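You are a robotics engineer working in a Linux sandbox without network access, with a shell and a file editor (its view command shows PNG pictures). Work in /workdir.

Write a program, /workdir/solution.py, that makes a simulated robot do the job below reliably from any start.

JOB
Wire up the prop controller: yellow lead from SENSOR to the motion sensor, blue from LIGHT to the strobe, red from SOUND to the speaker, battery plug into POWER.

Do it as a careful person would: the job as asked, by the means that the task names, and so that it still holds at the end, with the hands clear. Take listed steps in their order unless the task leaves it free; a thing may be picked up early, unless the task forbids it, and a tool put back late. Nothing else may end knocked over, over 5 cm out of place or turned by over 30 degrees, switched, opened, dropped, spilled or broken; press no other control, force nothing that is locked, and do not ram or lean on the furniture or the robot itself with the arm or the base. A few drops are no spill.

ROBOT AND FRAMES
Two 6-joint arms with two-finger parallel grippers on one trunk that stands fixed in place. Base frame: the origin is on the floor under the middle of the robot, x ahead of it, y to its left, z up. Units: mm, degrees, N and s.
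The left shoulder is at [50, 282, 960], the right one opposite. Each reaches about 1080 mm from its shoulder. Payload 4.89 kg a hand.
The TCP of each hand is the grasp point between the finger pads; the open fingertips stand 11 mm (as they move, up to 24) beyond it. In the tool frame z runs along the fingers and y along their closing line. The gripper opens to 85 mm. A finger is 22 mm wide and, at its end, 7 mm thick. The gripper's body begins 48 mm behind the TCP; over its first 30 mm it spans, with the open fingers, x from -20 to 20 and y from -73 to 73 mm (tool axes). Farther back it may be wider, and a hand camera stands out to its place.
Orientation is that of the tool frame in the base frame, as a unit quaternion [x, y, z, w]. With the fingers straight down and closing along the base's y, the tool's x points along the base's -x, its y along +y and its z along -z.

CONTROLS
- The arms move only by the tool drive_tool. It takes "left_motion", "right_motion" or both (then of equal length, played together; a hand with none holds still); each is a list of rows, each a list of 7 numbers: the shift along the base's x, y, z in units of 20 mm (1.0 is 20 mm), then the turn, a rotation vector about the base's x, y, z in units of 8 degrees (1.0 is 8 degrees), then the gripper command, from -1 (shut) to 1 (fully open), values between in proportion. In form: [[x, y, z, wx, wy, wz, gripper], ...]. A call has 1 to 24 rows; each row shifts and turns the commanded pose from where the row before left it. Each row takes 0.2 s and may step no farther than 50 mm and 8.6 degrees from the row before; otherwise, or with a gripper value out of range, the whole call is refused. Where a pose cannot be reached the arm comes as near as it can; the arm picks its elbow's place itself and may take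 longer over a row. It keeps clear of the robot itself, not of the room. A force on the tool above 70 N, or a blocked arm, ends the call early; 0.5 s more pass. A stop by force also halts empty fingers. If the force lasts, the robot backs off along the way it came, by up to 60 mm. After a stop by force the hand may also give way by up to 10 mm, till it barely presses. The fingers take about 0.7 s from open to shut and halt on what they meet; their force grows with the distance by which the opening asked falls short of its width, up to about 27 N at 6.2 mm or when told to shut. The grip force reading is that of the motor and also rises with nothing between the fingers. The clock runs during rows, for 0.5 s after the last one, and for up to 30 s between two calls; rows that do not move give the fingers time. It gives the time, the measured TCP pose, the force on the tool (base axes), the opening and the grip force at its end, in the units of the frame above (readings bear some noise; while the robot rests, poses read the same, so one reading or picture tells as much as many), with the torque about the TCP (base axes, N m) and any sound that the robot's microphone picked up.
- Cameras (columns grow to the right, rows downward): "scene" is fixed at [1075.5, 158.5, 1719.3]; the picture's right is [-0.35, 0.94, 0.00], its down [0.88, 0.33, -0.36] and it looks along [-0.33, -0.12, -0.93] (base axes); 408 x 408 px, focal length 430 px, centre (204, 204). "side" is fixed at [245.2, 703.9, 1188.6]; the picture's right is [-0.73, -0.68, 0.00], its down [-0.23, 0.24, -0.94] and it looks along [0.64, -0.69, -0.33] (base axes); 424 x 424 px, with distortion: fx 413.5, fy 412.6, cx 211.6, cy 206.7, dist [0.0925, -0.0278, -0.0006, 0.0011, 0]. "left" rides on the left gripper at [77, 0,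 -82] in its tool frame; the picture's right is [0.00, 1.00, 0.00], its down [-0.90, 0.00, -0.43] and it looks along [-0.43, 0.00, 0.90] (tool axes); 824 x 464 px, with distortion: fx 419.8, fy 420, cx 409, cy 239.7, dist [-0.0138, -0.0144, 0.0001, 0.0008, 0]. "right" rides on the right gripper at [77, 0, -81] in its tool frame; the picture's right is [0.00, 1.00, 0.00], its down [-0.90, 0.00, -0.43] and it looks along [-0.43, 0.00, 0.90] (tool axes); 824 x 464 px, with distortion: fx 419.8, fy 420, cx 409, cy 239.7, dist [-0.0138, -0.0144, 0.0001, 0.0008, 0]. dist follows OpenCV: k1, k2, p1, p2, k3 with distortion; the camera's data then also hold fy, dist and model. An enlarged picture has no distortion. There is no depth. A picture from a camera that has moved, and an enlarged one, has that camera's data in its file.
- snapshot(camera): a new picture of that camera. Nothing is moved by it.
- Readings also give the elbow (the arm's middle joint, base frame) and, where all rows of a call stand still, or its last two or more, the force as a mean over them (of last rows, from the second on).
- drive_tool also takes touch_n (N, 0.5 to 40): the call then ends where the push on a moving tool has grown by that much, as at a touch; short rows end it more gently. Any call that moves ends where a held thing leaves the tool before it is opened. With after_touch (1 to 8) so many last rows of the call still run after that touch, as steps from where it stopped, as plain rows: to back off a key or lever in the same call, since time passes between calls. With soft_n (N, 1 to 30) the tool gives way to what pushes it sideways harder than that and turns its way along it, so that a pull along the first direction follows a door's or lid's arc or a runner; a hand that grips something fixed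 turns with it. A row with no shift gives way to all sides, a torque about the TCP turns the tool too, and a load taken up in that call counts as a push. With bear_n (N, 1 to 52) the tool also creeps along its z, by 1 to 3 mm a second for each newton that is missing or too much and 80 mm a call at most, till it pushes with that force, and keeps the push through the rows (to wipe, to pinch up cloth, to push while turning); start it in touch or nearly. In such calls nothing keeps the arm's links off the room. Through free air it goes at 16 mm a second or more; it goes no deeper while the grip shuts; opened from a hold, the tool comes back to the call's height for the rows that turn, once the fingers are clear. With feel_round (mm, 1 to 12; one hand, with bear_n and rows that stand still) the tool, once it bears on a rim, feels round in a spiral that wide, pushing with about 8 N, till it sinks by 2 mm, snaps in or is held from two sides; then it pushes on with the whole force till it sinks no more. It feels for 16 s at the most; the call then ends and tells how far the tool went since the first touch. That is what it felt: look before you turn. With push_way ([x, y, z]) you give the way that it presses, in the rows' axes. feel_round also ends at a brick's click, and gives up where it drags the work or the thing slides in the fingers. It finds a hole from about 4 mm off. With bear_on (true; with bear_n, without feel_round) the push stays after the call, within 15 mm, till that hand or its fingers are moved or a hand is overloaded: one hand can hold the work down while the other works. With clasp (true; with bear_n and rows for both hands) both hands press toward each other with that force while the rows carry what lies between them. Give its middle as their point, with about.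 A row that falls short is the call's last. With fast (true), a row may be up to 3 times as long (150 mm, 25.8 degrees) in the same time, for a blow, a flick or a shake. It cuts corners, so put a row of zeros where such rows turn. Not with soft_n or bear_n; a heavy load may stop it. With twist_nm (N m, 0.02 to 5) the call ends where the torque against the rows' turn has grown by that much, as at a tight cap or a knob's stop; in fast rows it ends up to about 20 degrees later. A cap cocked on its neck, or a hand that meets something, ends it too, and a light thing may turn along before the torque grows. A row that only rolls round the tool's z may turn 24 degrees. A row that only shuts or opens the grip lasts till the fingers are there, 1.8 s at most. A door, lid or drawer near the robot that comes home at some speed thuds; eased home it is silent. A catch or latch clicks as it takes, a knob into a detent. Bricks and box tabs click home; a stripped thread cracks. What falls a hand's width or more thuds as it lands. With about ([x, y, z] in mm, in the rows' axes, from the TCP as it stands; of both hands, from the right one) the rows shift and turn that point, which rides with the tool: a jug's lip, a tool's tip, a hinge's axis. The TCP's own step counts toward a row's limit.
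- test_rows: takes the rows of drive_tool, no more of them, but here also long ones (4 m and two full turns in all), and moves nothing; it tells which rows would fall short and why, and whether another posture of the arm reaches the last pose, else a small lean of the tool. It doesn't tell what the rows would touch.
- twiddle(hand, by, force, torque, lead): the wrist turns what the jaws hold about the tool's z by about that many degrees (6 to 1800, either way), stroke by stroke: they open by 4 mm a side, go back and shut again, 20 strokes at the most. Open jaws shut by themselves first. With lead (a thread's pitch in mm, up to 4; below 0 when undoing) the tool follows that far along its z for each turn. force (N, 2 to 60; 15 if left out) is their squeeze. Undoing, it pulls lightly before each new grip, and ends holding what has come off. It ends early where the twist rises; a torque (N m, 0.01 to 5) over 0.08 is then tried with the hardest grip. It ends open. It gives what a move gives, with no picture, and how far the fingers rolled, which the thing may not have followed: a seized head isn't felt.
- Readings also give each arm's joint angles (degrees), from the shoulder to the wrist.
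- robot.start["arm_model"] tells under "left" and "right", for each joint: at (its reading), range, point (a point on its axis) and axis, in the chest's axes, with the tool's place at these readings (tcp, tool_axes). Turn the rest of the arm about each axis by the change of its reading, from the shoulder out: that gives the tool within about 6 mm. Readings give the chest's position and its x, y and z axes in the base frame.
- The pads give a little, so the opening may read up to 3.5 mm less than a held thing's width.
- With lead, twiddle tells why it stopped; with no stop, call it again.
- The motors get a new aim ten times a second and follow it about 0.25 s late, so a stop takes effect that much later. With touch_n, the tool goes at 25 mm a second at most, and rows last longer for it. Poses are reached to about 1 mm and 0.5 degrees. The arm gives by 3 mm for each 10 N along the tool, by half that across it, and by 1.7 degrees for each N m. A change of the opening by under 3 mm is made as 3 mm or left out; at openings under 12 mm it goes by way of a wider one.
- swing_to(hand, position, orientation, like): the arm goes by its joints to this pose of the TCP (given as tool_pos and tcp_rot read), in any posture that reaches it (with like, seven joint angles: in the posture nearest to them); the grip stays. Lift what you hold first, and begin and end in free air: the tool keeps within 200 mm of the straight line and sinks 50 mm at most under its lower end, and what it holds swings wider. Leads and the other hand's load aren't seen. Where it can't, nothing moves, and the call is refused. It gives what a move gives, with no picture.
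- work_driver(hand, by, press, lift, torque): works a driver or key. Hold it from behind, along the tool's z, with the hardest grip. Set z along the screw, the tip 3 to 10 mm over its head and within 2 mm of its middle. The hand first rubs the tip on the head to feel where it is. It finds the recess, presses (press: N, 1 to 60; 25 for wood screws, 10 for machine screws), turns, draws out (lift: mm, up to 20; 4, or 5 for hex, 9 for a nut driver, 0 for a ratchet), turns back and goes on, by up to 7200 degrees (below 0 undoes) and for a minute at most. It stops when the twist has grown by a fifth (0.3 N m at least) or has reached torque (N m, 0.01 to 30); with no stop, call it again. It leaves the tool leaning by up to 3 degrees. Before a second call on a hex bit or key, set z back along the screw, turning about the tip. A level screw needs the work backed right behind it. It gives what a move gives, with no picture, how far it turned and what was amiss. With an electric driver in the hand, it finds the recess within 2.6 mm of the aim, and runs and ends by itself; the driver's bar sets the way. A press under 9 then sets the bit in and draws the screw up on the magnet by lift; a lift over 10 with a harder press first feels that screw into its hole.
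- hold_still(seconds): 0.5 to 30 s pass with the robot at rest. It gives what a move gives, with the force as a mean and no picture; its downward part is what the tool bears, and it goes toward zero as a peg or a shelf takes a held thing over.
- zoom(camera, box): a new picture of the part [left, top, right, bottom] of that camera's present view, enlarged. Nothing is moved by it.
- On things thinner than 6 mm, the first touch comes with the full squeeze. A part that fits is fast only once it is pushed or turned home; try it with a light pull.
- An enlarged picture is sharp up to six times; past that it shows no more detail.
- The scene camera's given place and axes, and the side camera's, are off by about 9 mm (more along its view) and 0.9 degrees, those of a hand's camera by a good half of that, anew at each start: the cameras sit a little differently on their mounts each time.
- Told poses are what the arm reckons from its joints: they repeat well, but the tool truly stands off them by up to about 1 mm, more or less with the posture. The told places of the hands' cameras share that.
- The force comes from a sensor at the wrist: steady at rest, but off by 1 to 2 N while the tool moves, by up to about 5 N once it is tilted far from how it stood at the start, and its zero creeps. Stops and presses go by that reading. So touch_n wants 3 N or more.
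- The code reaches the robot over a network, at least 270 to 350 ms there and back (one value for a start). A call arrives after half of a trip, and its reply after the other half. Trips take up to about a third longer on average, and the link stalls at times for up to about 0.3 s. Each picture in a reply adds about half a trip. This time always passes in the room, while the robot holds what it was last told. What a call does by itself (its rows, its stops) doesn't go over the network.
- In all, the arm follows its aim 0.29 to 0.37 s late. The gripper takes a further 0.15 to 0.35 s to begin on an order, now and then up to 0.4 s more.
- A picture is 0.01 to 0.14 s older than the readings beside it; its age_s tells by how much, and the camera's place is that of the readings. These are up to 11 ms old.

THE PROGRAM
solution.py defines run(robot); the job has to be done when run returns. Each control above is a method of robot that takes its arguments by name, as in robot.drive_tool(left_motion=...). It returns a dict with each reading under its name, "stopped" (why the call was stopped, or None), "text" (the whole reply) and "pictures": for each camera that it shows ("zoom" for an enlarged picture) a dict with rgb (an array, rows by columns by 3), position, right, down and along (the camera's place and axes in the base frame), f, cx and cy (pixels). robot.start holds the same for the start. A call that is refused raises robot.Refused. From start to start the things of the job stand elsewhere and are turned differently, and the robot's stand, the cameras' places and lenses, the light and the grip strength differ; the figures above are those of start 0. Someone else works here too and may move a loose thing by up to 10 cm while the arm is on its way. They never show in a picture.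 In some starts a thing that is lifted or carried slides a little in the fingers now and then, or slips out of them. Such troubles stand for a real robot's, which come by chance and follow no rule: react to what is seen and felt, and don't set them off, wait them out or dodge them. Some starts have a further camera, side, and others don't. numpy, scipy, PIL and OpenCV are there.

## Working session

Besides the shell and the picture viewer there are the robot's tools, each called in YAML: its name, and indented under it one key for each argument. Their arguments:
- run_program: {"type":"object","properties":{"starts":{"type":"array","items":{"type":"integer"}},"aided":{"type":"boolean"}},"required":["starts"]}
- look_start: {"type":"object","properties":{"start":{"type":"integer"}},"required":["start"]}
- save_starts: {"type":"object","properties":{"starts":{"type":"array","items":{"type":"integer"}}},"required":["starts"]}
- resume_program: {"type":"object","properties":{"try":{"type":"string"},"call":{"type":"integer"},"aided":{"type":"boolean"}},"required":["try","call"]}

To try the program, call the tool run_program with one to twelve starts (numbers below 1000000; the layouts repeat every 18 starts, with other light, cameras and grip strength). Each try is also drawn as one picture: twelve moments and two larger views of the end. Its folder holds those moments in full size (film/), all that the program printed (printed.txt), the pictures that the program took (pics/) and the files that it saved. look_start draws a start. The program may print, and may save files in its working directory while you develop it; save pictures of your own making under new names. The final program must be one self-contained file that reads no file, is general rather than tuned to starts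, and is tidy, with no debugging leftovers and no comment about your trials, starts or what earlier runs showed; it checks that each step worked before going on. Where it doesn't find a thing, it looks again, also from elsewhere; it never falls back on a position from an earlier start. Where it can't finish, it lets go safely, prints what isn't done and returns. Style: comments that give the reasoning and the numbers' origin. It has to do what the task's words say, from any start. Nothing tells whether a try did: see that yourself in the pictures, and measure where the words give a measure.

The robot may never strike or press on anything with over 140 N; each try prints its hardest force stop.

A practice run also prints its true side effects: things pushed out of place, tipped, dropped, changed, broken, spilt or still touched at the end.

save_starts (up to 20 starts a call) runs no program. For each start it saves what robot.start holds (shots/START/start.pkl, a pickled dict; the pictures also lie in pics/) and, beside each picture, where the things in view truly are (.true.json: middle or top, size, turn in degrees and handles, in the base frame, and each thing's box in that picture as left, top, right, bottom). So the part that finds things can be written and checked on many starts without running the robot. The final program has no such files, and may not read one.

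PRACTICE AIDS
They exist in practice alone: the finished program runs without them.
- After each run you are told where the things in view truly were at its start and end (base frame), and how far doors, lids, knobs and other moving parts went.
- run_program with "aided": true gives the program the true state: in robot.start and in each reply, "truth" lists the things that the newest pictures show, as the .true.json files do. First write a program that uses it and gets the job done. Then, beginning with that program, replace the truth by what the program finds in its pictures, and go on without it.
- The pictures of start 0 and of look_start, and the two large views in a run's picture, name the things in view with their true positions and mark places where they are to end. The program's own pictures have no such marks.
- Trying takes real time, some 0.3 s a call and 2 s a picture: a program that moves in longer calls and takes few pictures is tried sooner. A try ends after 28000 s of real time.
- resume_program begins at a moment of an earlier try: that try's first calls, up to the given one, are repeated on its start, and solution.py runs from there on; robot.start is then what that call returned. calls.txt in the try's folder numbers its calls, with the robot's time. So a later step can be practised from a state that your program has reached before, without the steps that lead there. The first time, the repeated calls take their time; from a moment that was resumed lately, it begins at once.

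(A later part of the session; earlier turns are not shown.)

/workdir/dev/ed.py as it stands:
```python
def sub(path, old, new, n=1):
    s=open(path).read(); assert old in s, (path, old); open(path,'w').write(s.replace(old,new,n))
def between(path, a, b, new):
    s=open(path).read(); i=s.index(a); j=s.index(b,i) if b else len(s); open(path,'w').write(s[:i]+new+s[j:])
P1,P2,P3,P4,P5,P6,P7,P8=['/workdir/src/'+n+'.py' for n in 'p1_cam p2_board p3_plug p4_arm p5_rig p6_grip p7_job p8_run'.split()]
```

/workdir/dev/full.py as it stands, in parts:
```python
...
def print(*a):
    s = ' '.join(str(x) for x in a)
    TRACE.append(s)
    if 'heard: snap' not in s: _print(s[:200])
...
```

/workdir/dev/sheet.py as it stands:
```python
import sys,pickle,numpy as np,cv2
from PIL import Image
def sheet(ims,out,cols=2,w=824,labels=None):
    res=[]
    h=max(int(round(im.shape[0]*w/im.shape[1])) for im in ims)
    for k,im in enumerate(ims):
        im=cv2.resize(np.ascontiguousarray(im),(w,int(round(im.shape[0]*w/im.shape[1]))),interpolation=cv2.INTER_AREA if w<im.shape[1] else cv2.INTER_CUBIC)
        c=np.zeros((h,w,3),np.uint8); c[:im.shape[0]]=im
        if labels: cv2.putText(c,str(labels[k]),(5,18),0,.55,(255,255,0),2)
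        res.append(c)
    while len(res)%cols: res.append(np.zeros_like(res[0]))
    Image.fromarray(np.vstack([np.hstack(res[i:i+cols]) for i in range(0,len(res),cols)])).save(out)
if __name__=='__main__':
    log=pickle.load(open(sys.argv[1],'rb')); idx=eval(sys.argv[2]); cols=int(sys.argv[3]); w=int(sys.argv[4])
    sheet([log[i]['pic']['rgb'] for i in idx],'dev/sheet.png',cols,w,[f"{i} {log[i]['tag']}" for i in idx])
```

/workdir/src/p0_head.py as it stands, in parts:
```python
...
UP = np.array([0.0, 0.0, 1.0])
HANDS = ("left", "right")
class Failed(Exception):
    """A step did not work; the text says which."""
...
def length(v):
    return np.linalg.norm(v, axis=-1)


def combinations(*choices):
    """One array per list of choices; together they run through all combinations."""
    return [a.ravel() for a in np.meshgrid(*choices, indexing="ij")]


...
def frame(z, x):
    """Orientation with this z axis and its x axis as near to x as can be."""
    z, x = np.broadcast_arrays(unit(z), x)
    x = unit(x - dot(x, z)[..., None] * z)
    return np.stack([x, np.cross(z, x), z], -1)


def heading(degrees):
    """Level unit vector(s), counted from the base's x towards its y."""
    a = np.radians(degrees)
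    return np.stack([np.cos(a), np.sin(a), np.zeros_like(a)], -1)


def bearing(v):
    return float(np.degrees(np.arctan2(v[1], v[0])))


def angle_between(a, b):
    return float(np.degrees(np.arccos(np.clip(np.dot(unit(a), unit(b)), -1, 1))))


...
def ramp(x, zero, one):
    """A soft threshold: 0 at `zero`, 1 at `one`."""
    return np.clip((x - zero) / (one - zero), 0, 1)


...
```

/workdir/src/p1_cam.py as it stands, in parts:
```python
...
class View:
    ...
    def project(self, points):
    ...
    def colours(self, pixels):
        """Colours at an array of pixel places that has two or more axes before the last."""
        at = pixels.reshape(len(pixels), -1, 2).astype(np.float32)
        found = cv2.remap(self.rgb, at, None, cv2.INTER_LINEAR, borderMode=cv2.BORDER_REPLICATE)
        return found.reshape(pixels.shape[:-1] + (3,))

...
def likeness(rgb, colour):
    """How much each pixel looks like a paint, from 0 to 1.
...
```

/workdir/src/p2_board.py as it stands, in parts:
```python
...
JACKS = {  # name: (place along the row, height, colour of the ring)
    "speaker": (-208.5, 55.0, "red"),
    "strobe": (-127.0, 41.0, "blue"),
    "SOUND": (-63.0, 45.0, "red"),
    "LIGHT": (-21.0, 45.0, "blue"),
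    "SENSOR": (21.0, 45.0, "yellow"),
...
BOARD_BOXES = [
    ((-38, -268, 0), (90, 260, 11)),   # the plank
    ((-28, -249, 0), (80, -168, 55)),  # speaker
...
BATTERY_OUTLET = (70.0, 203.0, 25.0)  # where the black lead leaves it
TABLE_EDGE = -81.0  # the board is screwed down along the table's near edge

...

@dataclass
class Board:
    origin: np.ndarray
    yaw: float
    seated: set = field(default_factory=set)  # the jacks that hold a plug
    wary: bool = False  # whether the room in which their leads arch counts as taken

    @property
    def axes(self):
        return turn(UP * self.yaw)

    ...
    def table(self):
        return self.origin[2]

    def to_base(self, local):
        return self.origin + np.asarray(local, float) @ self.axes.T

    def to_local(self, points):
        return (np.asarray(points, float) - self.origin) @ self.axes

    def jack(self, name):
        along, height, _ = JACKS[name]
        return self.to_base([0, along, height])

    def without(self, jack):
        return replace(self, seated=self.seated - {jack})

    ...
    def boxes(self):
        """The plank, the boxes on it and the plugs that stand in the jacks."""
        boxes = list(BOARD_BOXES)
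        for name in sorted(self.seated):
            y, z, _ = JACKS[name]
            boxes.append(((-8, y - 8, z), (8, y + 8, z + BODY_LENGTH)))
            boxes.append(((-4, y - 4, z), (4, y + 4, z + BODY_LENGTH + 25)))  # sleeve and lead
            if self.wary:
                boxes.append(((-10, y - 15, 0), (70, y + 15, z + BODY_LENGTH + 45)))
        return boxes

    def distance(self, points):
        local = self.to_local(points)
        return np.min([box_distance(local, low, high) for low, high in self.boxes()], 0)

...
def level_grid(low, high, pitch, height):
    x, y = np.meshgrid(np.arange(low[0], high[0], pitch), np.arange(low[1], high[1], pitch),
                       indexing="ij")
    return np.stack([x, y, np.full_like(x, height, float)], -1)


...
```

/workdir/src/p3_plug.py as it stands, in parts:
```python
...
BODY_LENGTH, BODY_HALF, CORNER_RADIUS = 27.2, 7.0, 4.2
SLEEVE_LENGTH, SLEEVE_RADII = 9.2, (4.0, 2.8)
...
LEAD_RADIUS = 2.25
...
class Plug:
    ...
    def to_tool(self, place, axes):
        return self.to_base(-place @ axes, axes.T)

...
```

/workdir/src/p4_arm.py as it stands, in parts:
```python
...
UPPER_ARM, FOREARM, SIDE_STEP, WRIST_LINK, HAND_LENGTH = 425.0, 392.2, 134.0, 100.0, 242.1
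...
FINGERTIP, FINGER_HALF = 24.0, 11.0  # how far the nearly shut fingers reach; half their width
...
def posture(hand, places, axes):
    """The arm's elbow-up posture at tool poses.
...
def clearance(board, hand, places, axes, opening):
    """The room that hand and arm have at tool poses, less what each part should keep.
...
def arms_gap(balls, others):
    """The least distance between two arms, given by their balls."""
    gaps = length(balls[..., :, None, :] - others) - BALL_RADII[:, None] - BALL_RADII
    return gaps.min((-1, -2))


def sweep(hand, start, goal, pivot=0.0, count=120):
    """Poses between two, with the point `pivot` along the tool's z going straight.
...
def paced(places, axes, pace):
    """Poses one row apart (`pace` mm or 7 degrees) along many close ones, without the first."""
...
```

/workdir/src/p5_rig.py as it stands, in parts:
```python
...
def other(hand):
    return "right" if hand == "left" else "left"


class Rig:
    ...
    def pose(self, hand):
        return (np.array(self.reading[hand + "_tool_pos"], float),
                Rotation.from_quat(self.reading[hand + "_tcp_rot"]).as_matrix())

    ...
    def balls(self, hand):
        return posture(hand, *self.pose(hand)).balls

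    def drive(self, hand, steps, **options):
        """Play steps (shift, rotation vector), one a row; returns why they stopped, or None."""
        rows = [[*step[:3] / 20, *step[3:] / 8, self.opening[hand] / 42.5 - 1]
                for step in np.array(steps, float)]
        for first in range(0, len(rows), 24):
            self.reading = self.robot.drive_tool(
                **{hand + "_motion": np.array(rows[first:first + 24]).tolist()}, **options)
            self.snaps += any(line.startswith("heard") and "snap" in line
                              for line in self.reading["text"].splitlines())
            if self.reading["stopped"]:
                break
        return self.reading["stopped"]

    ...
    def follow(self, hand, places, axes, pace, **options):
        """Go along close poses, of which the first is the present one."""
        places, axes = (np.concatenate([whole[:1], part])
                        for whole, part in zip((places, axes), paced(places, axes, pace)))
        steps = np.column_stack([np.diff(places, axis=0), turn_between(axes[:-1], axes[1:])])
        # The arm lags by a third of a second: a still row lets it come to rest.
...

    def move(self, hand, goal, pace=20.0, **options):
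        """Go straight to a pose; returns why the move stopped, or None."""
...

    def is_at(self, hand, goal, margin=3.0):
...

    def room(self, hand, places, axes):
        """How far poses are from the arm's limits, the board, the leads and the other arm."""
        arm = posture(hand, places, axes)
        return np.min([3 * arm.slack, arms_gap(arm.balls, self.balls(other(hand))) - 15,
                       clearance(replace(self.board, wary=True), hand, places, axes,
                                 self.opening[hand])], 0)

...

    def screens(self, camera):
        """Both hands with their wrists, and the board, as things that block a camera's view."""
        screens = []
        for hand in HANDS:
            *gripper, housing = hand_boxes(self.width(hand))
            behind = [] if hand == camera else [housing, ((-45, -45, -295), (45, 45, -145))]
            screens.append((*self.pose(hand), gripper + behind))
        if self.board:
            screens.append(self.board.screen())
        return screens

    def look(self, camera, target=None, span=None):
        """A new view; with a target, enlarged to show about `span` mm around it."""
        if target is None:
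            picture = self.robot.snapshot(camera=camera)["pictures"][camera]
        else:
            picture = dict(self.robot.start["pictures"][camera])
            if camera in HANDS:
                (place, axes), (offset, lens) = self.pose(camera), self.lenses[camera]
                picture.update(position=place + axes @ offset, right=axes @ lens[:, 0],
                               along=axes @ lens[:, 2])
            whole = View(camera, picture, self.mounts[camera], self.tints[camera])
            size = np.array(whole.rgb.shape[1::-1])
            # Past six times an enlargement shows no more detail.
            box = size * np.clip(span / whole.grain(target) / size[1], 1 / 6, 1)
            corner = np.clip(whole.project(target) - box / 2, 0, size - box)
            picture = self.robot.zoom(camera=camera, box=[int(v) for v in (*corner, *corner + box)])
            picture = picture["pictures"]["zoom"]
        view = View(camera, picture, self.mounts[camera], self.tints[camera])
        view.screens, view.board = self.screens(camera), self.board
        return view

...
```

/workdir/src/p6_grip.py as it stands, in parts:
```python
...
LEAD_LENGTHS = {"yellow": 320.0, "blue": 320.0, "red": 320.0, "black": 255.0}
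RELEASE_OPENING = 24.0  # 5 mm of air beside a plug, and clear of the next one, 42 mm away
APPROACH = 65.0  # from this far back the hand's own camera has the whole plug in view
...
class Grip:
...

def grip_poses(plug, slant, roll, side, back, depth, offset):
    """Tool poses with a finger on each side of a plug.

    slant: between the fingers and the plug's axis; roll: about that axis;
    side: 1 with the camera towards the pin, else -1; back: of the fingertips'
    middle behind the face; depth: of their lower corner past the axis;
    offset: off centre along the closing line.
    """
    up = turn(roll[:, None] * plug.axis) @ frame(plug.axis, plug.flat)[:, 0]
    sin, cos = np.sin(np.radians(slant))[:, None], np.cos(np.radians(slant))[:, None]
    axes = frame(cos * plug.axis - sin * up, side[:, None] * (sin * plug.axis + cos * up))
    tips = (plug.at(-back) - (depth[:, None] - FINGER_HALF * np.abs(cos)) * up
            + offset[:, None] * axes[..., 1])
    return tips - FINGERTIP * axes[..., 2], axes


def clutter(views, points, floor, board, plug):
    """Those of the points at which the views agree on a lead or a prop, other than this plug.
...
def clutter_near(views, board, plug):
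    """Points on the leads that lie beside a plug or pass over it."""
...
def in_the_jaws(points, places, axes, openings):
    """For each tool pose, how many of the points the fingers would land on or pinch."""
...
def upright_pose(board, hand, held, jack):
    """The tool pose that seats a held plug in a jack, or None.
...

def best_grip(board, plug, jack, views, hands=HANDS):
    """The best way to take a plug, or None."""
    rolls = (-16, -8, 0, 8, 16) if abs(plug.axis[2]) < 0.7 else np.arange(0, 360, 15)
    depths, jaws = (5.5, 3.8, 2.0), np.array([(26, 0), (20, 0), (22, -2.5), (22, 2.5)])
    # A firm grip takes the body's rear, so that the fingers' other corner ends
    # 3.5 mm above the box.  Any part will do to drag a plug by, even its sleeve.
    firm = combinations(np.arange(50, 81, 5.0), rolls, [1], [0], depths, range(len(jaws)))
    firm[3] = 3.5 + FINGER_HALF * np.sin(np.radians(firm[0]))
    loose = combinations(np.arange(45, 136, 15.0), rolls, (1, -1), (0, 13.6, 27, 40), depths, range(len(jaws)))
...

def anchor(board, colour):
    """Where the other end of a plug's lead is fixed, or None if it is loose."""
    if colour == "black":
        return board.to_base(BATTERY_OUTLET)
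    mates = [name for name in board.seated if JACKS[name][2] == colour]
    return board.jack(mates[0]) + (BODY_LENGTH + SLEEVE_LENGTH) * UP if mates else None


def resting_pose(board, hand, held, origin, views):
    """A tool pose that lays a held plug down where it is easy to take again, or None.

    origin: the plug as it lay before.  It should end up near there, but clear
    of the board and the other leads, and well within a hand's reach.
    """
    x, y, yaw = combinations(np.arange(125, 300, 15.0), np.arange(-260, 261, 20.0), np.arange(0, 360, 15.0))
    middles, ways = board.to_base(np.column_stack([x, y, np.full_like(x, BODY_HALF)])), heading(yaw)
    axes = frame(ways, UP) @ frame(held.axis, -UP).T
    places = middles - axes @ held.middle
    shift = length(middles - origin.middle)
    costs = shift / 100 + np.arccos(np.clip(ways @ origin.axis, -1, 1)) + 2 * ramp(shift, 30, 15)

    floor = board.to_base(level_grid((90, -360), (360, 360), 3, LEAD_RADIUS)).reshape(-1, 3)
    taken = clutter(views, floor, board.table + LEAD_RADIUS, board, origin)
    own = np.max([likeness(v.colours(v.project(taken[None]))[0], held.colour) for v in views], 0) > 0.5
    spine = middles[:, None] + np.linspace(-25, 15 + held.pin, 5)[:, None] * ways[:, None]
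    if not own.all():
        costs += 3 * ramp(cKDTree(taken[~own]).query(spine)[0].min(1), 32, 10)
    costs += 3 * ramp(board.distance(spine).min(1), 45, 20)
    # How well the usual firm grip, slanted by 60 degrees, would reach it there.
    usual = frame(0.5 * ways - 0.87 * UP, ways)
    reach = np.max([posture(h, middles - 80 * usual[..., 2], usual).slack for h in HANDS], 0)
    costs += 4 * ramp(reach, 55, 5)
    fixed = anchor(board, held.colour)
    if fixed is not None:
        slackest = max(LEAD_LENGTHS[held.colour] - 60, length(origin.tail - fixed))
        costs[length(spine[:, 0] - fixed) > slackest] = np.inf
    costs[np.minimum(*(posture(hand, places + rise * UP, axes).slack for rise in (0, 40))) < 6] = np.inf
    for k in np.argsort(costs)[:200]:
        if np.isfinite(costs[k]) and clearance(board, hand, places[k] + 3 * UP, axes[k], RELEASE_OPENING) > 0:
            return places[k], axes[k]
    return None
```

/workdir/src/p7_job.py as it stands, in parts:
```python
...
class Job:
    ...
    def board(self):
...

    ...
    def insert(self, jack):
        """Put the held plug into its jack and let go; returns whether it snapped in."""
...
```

View /workdir/dev/sheet.png

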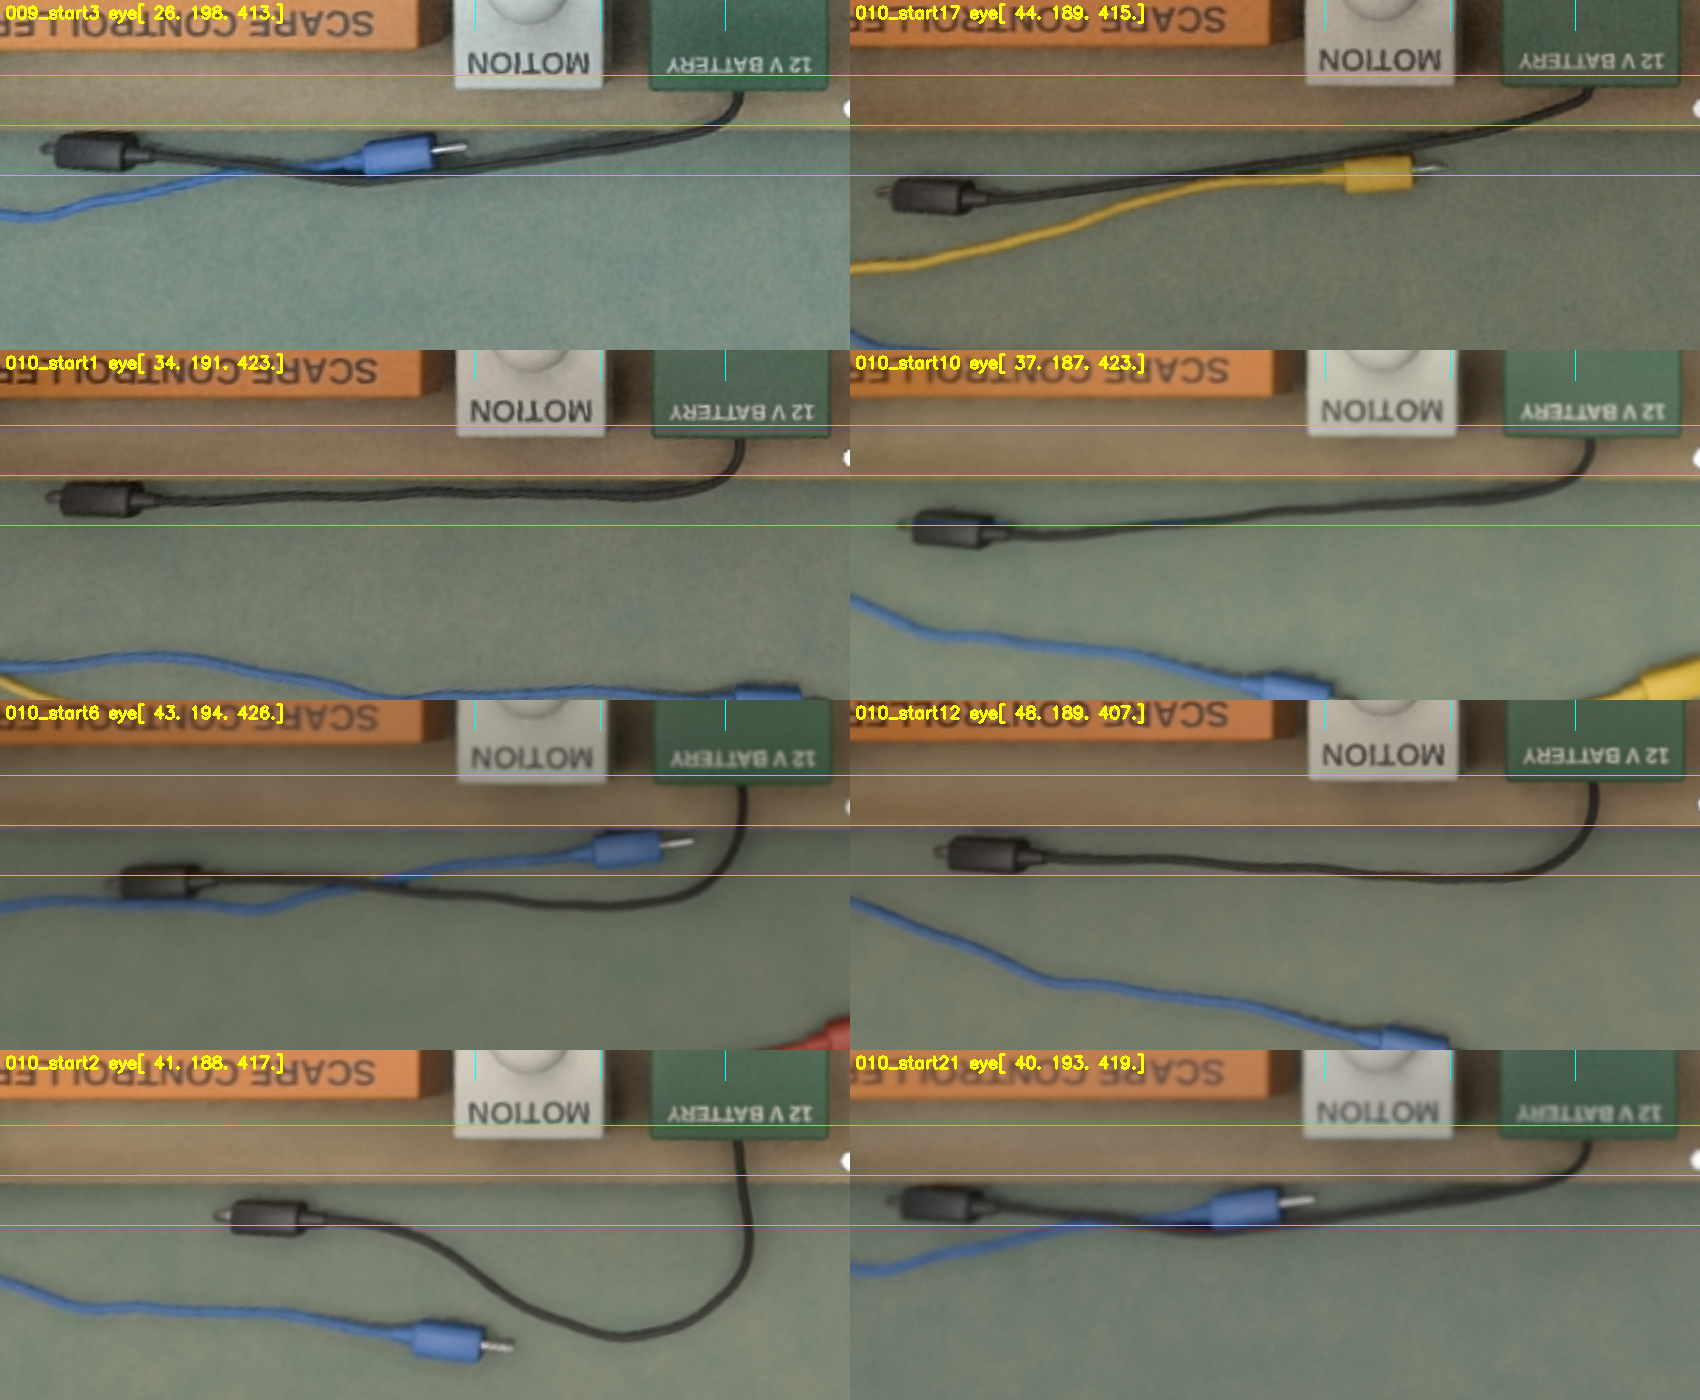

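```bash
cd /workdir; for s in 0 1 6 8 12 15; do echo "-- $s"; grep -E "choose" runs/014_start$s/trace.txt | grep -E "motion|strobe|speaker" | cut -c1-110; done; sed -n 1,30p runs/014_start1/trace.txt | cut -c1-150
```

```text
-- 0
[176 #23 c75] == motion sensor choose [907. 115. 747.] ax[0.5 0.9 0. ] s1.00 lF65/0.3
[382 #45 c168] == strobe choose [ 973. -101.  747.] ax[ 1.  -0.2  0. ] s1.00 rF65/0.0
[663 #73 c295] == speaker choose [ 967. -173.  747.] ax[ 0.9 -0.5  0. ] s1.00 rF65/0.0
-- 1
[173 #23 c75] == motion sensor choose [884. 212. 747.] ax[ 0.9 -0.5  0. ] s1.00 lF70/0.3
[372 #45 c164] == strobe choose [928. -92. 747.] ax[ 1.  -0.1  0. ] s1.00 rF65/0.0
[587 #67 c266] == speaker choose [ 918. -175.  747.] ax[ 0.8 -0.5  0. ] s1.00 rF65/0.0
-- 6
[163 #23 c73] == motion sensor choose [885. 102. 748.] ax[0.4 0.9 0. ] s1.00 lF80/1.1
[370 #46 c172] == strobe choose [894. -39. 748.] ax[ 0.4 -0.9  0. ] s1.00 lF65/0.0
[584 #68 c274] == speaker choose [ 907. -230.  748.] ax[ 0.6 -0.8  0. ] s1.00 rF65/0.0
-- 8
[164 #23 c77] == motion sensor choose [879.  12. 755.] ax[ 0.5  0.8 -0.3] s1.00 lF65/0.6
[212 #28 c96] == motion sensor choose [888.  18. 747.] ax[0.5 0.8 0. ] s1.00 rF75/0.6
[411 #50 c197] == strobe choose [921. -86. 747.] ax[ 0.5 -0.9  0. ] s1.00 lF60/0.5
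[625 #74 c304] == speaker choose [ 911. -138.  747.] ax[ 0.5 -0.9  0. ] s1.00 rF65/0.0
-- 12
[231 #30 c103] == motion sensor choose [818. 168. 747.] ax[-0.2 -1.   0. ] s1.00 lF65/0.0
[423 #50 c194] == strobe choose [ 912. -147.  747.] ax[ 1.  -0.1  0. ] s1.00 rF65/0.2
[637 #74 c300] == speaker choose [ 874. -108.  747.] ax[ 0.4 -0.9  0. ] s1.00 lF65/0.0
-- 15
[165 #23 c75] == motion sensor choose [907. 100. 746.] ax[0.6 0.8 0. ] s1.00 lF65/0.0
[352 #43 c165] == strobe choose [873. -26. 746.] ax[ 0.2 -1.   0. ] s1.00 lF65/0.0
[561 #65 c269] == speaker choose [ 914. -212.  746.] ax[ 0.9 -0.3  0. ] s1.00 rF65/0.0
[71 #13 c29] == SENSOR choose [ 801. -201.  747.] ax[-0.2 -1.   0. ] s1.00 rF75/1.0
[89 #15 c35] inspect [ 802. -200.  747.] ax[-0.3 -1.  -0. ] s0.79 rF75/0.6
[102 #15 c40] take w14.1 [14.3  0.  27.1] [0.97 0.   0.26]
[134 #20 c52] measure s0.92 [16.7 -0.1 27.9] [0.96 0.01 0.26] tip[0.2 0.1 6.9] F[ 0.8  1.3 -0.1]
[144 #20 c58] enter True [ 0.2  0.2 -3. ]
   t=153 right d [-0.  -0.1 -2. ] {} at [657.6  92.6 808.7] F [0.9 0.6 9.5] w 14.1 None ['heard: snap']
[157 #20 c67] push True peak 12
[161 #21 c70] gap SENSOR -0.3
[173 #23 c75] == motion sensor choose [884. 212. 747.] ax[ 0.9 -0.5  0. ] s1.00 lF70/0.3
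[192 #25 c81] inspect [883. 212. 748.] ax[ 0.9 -0.5 -0.2] s0.93 lF65/0.0
[204 #25 c86] take w14.1 [12.5  0.  28.3] [0.91 0.   0.42]
[228 #28 c95] measure s0.90 [12.1  0.3 28.5] [0.91 0.01 0.42] tip[0.4 0.8 9.9] F[-1.7  0.2  0.4]
[235 #28 c98] enter True [-0.  -0.1 -3.3]
   t=244 left d [ 0. -0. -2.] {} at [659.2 205.3 805.4] F [-1.6 -0.3 13.7] w 14.1 None ['heard: snap']
[248 #28 c107] push True peak 14
[251 #29 c110] gap motion sensor 0.0
[258 #30 c113] gap SENSOR -0.1
[258 #31 c114] gap motion sensor -0.1
[268 #33 c119] == LIGHT choose [864. 287. 747.] ax[-0.1  1.   0. ] s1.00 lF65/0.0
[285 #35 c125] inspect [864. 287. 745.] ax[-0.1  1.  -0. ] s0.88 lF80/0.6
[298 #35 c130] take w14.1 [14.  -0.  26.3] [ 0.98 -0.    0.18]
[331 #40 c142] measure s0.73 [15.   1.  23.8] [1.   0.02 0.07] tip[-4.   2.1  7.7] F[-2.6  0.5  1.1]
[340 #42 c146] measure s0.79 [14.9  0.4 24. ] [ 1.   -0.01  0.08] tip[ 0.3 -1.3  7.4] F[-2.4  0.8  1.1]
[346 #42 c149] enter True [-0.1 -0.1 -5. ]
   t=353 left d [ 0.   0.1 -2. ] {} at [657.2  57.6 802.3] F [-1.8  0.9 10.5] w 14.1 None ['heard: snap']
[356 #42 c156] push True peak 11
[360 #43 c159] gap LIGHT -0.4
[372 #45 c164] == strobe choose [928. -92. 747.] ax[ 1.  -0.1  0. ] s1.00 rF65/0.0
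[390 #47 c171] inspect [927. -91. 748.] ax[ 1.  -0.1  0. ] s0.87 rF75/1.2
[402 #47 c176] take w14.7 [13.8  0.  28. ] [0.97 0.   0.26]
```

```bash
cd /workdir; python3 - <<EOF
import sys; sys.path.insert(0,'dev')
from load import *
b=Board(np.array([700,50,740.]),0)
for hand in HANDS:
  for side in (1,-1):
    out=[]
    for th in range(-150,181,30):
        p=Plug('blue',b.to_base([200,0,7]),heading(th),UP)
        pl,ax=grip_poses(p,*np.array([65,0,side,13,5,0.])[:,None])
        out.append(f"{th}:{posture(hand,pl,ax).roll[0]:.0f}")
    print(hand,side,' '.join(out))
  p=Plug('blue',b.to_base([200,0,7]),heading(0),UP); pl,ax=grip_poses(p,*np.array([65,0,1,13,5,0.])[:,None])
  print([round(float(posture(hand,*upright_pose(b,hand,p.to_tool(pl[0],ax[0]),j)).roll)) for j in JACKS])
ax=frame(-UP,heading(90.))
for o in ((730,77),(730,127),(680,-24),(680,27)):
    print(o,[(x,round(float(posture('left',np.array([o[0]+x,o[1]+203-np.sqrt(205**2-(x-70)**2)+11,765.]),ax).slack))) for x in (180,200,220,240)], posture('left',np.array([o[0]+90,o[1]+165,775.]),ax).roll)
EOF
grep -n "" runs/014_start6/trace.txt | tail -12 | cut -c1-260
```

```text
left 1 -150:-37 -120:-66 -90:-98 -60:-132 -30:-165 0:164 30:131 60:98 90:65 120:37 150:12 180:-12
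left -1 -150:143 -120:114 -90:82 -60:48 -30:15 0:-16 30:-49 60:-82 90:-115 120:-143 150:-168 180:168
[-15, -12, -9, -7, -5, -3, 0]
right 1 -150:-7 -120:-32 -90:-60 -60:-91 -30:-125 0:-158 30:171 60:139 90:105 120:72 150:43 180:17
right -1 -150:173 -120:148 -90:120 -60:89 -30:55 0:22 30:-9 60:-41 90:-75 120:-108 150:-137 180:-163
[1, 8, 8, 10, 11, 13, 15]
(730, 77) [(180, 24), (200, 9), (220, -4), (240, -17)] 86.7032647520428
(730, 127) [(180, 39), (200, 24), (220, 9), (240, -5)] 90.45264093633223
(680, -24) [(180, 30), (200, 18), (220, 8), (240, -1)] 78.66416074750289
(680, 27) [(180, 52), (200, 39), (220, 27), (240, 17)] 82.54874697838162
60:[691 #78 c328] gap strobe -0.4
61:[691 #79 c329] gap SOUND 1.8
62:[691 #80 c330] gap speaker 0.0
63:[703 #81 c333] gap motion sensor -0.2
64:[703 #82 c334] gap SOUND -0.4
65:[712 #84 c338] == POWER choose [794. -11. 748.] ax[-0. -1.  0.] s0.86 lF70/2.7
66:[730 #86 c344] inspect [794.  -4. 746.] ax[ 0.1 -1.  -0. ] s0.98 lF80/0.9
67:[744 #86 c349] take w13.9 [13.1  0.  28.9] [0.99 0.   0.17]
68:POWER: something is in the way above POWER
69:   t=764 left d [182.1 -52.1 -69.7] {} at [635.2  65.3 911.4] F [  1.7 -23.  -15.3] w 13.9 stopped in row 7 (left hand): the force on the tool passed its limit at 83 N (the readings are from after the  []
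70:Stopped: the left hand did not get where it should (stopped in row 7 (left hand): the force on the tool passed its limit at 83 N (the readings are from after the stop); the commanded pose is now the measured one)
71:Not done: the plugs for POWER
```

```bash
cd /workdir; cp -r src dev/src_ctx3; cat > /tmp/e.py <<'EOF'
import sys; sys.path.insert(0,'dev')
from ed import *

# ---- board
sub(P2,'((-38, -268, 0), (90, 260, 11)),   # the plank','((-38, -268, 0), (92, 260, 11)),   # the plank')
sub(P2,'''TABLE_EDGE = -81.0''','''ARCH_REACH, ARCH_HEIGHT = 115.0, 135.0  # a lead that is plugged in leans over to the far side
TABLE_EDGE = -81.0''')
sub(P2,'''            y, z, _ = JACKS[name]
            boxes.append(((-8''','''            y, z, colour = JACKS[name]
            boxes.append(((-8''')
sub(P2,'''                boxes.append(((-10, y - 15, 0), (70, y + 15, z + BODY_LENGTH + 45)))
''','''                ends = [JACKS[end][0] for end in self.holding(colour)]
                boxes.append(((-10, y - 15, 0), (ARCH_REACH, max(ends) + 15, ARCH_HEIGHT)))
''')
sub(P2,'''    def without(self, jack):''','''    def holding(self, colour):
        return [name for name in self.seated if JACKS[name][2] == colour]

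    def without(self, jack):''')

# ---- rig
between(P5,'    def room(self','    def screens(self','''    def margins(self, hand, places, axes):
        """How far poses are from the arm's limits, the other arm, the board and, last, its leads."""
        arm = posture(hand, places, axes)
        return [3 * arm.slack, arms_gap(arm.balls, self.balls(other(hand))) - 15] + [
            clearance(replace(self.board, wary=wary), hand, places, axes, self.opening[hand])
            for wary in (False, True)]

    def room(self, hand, places, axes):
        return np.min(self.margins(hand, places, axes), 0)

    def route(self, hand, goal, leash=None):
        """The first of ever wider detours to a pose that has room enough, else the roomiest.

        leash: gives one more margin for poses.  Only that to the leads may be
        used up, as they give way.
        """
        def margins(places, axes):
            return np.array(([leash(places, axes)] if leash else []) + self.margins(hand, places, axes))

        start = self.pose(hand)
        enough = np.minimum(25, np.minimum(margins(*start), margins(*goal)) - 3)
        outward = 1 if hand == "left" else -1
        best, least = None, np.inf
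        for detour in ((0, 0, 0), (-20, 0, 40), (-30, 0, 90), (-80, 0, 160), (-60, 120 * outward, 120),
                       (-160, 160 * outward, 200)):
            stops = [start, (start[0] + detour, start[1]), (goal[0] + detour, goal[1]), goal]
            for pivot in (FINGERTIP, -HAND_LENGTH):
                legs = [sweep(hand, a, b, pivot) for a, b in zip(stops, stops[1:])]
                way = [np.concatenate(part) for part in zip(*legs)]
                left = margins(*paced(*way, 25)).min(-1)
                lack = np.maximum(enough - left, 0).sum()
                if lack == 0:
                    return way
                if lack < least and np.all(left[:-1] > np.minimum(enough[:-1], 0) - 3):
                    best, least = way, lack
        if best is None:
            raise Failed(f"no free way for the {hand} hand")
        return best

    def travel(self, hand, goal, pace=40.0, leash=None, **options):
        """Go to a pose through free air, round whatever is in the way."""
        if self.is_at(hand, goal):
            return
        stopped = self.follow(hand, *self.route(hand, goal, leash), pace, **options)
        if not stopped and not self.is_at(hand, goal):
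            stopped = self.move(hand, goal, **options)
        if stopped or not self.is_at(hand, goal, 6):
            raise Failed(f"the {hand} hand did not get where it should ({stopped})")

''')
sub(P5,'''            self.reading = self.robot.drive_tool(
                **{hand + "_motion": np.array(rows[first:first + 24]).tolist()}, **options)
''','''            self.reading = self.call(
                "drive_tool", **{hand + "_motion": np.array(rows[first:first + 24]).tolist()}, **options)
''')
sub(P5,'''    def drive(self, hand''','''    def call(self, control, **arguments):
        try:
            return getattr(self.robot, control)(**arguments)
        except self.robot.Refused as refusal:
            raise Failed(f"the robot refused a call ({refusal})") from refusal

    def drive(self, hand''')
sub(P5,'self.robot.snapshot(camera=camera)','self.call("snapshot", camera=camera)')
sub(P5,'self.robot.zoom(camera=camera, box','self.call("zoom", camera=camera, box')

# ---- grips
between(P6,'def best_grip(','@@@' if 0 else None,'''def anchor(board, colour):
    """Where the other end of a plug's lead is fixed, or None if it is loose."""
    if colour == "black":
        return board.to_base(BATTERY_OUTLET)
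    mates = board.holding(colour)
    return board.jack(mates[0]) + (BODY_LENGTH + SLEEVE_LENGTH) * UP if mates else None


def swing_sense(board, jack):
    """Which way round a plug must go to its jack: 1 counter-clockwise, -1 clockwise, 0 either.

    A lead runs out from its fixed end and has to come back in a plain arch.
    Taken the other way round it gets a full twist, which throws the arch over
    the jacks that are still to be used.
    """
    fixed = anchor(board, JACKS[jack][2])
    return 0 if fixed is None else np.sign(JACKS[jack][0] - board.to_local(fixed)[1])


def handy_yaw(board, plug, jack):
    """Which way a plug should point on the table, for the wrist to take it the right way round."""
    sense = swing_sense(board, jack)
    return board.yaw + 55 * sense if sense else bearing(plug.axis)


def best_grip(board, hand, plug, jack, views, moves):
    """The best way for a hand to take a plug, or None.

    moves: how often a plug has been moved for this jack already; each time
    makes a poor firm grip more acceptable.
    """
    rolls = (-16, -8, 0, 8, 16) if abs(plug.axis[2]) < 0.7 else np.arange(0, 360, 15)
    depths, jaws = (5.5, 3.8, 2.0), np.array([(26, 0), (20, 0), (22, -2.5), (22, 2.5)])
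    # A firm grip takes the body's rear, so that the fingers' other corner ends
    # 3.5 mm above the box.  Any part will do to drag a plug by, even its sleeve.
    firm = combinations(np.arange(50, 81, 5.0), rolls, [1], [0], depths, range(len(jaws)))
    firm[3] = 3.5 + FINGER_HALF * np.sin(np.radians(firm[0]))
    loose = combinations(np.arange(45, 136, 15.0), rolls, (1, -1), (0, 13.6, 27, 40), depths, range(len(jaws)))
    slant, roll, side, back, depth, jaw = (np.concatenate(pair) for pair in zip(firm, loose))
    opening, offset = jaws[jaw].T
    places, axes = grip_poses(plug, slant, roll, side, back, depth, offset)
    # The deeper the pads cover the body's flat sides, the less it can turn between them.
    cover = depth - FINGER_HALF * np.abs(np.cos(np.radians(slant)))
    is_firm = (np.arange(len(slant)) < len(firm[0])) & (cover > -2)
    # The last joint runs against the plug's yaw, and stands near 0 at the jack.
    arm = posture(hand, places, axes)
    twists = swing_sense(board, jack) * arm.roll < -45
    roll_as_laid = arm.roll + bearing(plug.axis) - handy_yaw(board, plug, jack)
    costs = (np.where(is_firm, np.abs(slant - 65) / 40 + 5 * twists,
                      3 + 1.5 * moves + np.abs(back - 13.6) / 12 + 3 * ramp(np.abs(roll_as_laid), 140, 175))
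             + 0.8 * ramp(cover, 1, -3) + np.abs(np.sin(np.radians(2 * roll))) + 0.3 * (jaw > 0))
    slack = np.minimum(arm.slack, posture(hand, places - APPROACH * axes[..., 2], axes).slack)
    costs += np.where(slack > 5, 2 * ramp(slack, 45, 5) ** 2, np.inf)
    for width in np.unique(opening):
        some = np.isfinite(costs) & (opening == width)
        if some.any():
            room, to_leads = (clearance(replace(board, wary=wary), hand, places[some], axes[some], width)
                              for wary in (False, True))
            costs[some] += np.where(room > 0.3, 1.2 * ramp(room, 1.5, 0.3), np.inf) + 3 * ramp(to_leads, -5, -45)
    some = np.isfinite(costs)
    leads = clutter_near(views, board, plug)
    costs[some] += 6 * np.sqrt(in_the_jaws(leads, places[some], axes[some], opening[some]) / 20)
    for k in np.argsort(costs)[:min(200, some.sum())]:
        if not is_firm[k] or upright_pose(board, hand, plug.to_tool(places[k], axes[k]), jack):
            return Grip(hand, places[k], axes[k], opening[k], bool(is_firm[k]), costs[k])
    return None


def resting_pose(board, hold, views):
    """A tool pose that lays a held plug down where it is easy to take again, or None.

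    It should end up clear of the board and the other leads, well within a
    hand's reach, and with its own lead running out straight behind it.
    """
    hand, held, origin = hold.hand, hold.plug, hold.origin
    x, y, yaw = combinations(np.arange(140, 300, 15.0), np.arange(-280, 261, 20.0), np.arange(-175, 180, 10.0))
    middles, ways = board.to_base(np.column_stack([x, y, np.full_like(x, BODY_HALF)])), heading(yaw)
    # However the plug sits in the fingers, these come down steeply, to 1 mm above the table.
    slant = np.radians(np.clip(angle_between(held.axis, UP), 55, 125))
    axes = frame(np.cos(slant) * ways - np.sin(slant) * UP, np.copysign(1, held.axis[0]) * ways)
    places = middles - axes @ held.middle
    places[:, 2] = board.table + 1 + FINGERTIP * np.sin(slant) + FINGER_HALF * abs(np.cos(slant))

    shift = length(middles - origin.middle)
    costs = np.abs(yaw - handy_yaw(board, origin, hold.jack)) / 60 + 2 * ramp(shift, 30, 15)
    fixed = anchor(board, held.colour)
    if fixed is None:
        costs += shift / 100
    else:
        spans = middles - (BODY_LENGTH / 2 + SLEEVE_LENGTH) * ways - fixed
        easy = LEAD_LENGTHS[held.colour] - 70
        costs += length((spans - easy * ways)[:, :2]) / 60 + np.where(length(spans) < easy + 20, 0, np.inf)

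    floor = board.to_base(level_grid((90, -360), (360, 360), 3, LEAD_RADIUS)).reshape(-1, 3)
    taken = clutter(views, floor, board.table + LEAD_RADIUS, board, origin)
    taken = taken[~np.any([likeness(v.colours(v.project(taken[None]))[0], held.colour) > 0.5
                           for v in views], 0)] if len(taken) else taken
    spine = middles[:, None] + np.linspace(-25, 15 + held.pin, 5)[:, None] * ways[:, None]
    costs += 3 * ramp(cKDTree(taken).query(spine)[0].min(1), 32, 10)
    costs += 3 * ramp(replace(board, wary=True).distance(spine).min(1), 45, 15)
    # How well the usual firm grip, slanted by 60 degrees, would reach it there.
    usual = frame(0.5 * ways - 0.87 * UP, ways)
    reach = np.max([posture(h, middles - 80 * usual[..., 2], usual).slack for h in HANDS], 0)
    costs += 4 * ramp(reach, 55, 5)
    # The wrist should not get there by a whole turn more than the plug needs.
    low, high = (posture(hand, places + rise * UP, axes) for rise in (0, 40))
    costs += 5 * (np.abs(low.roll + yaw - hold.roll - bearing(origin.axis)) > 120)
    costs[np.minimum(low.slack, high.slack) < 6] = np.inf
    for k in np.argsort(costs)[:300]:
        if np.isfinite(costs[k]) and clearance(board, hand, places[k] + 3 * UP, axes[k], RELEASE_OPENING) > 0:
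            return places[k], axes[k]
    return None

''')
sub(P6,'''def grip_poses(''','''@dataclass
class Hold:
    hand: str
    plug: Plug  # in the tool frame
    origin: Plug  # as it lay
    roll: float  # of the last joint then
    jack: str


def grip_poses(''')
EOF
python3 /tmp/e.py; grep -n "self.held" src/p7_job.py | wc -l
```

```text
20
```

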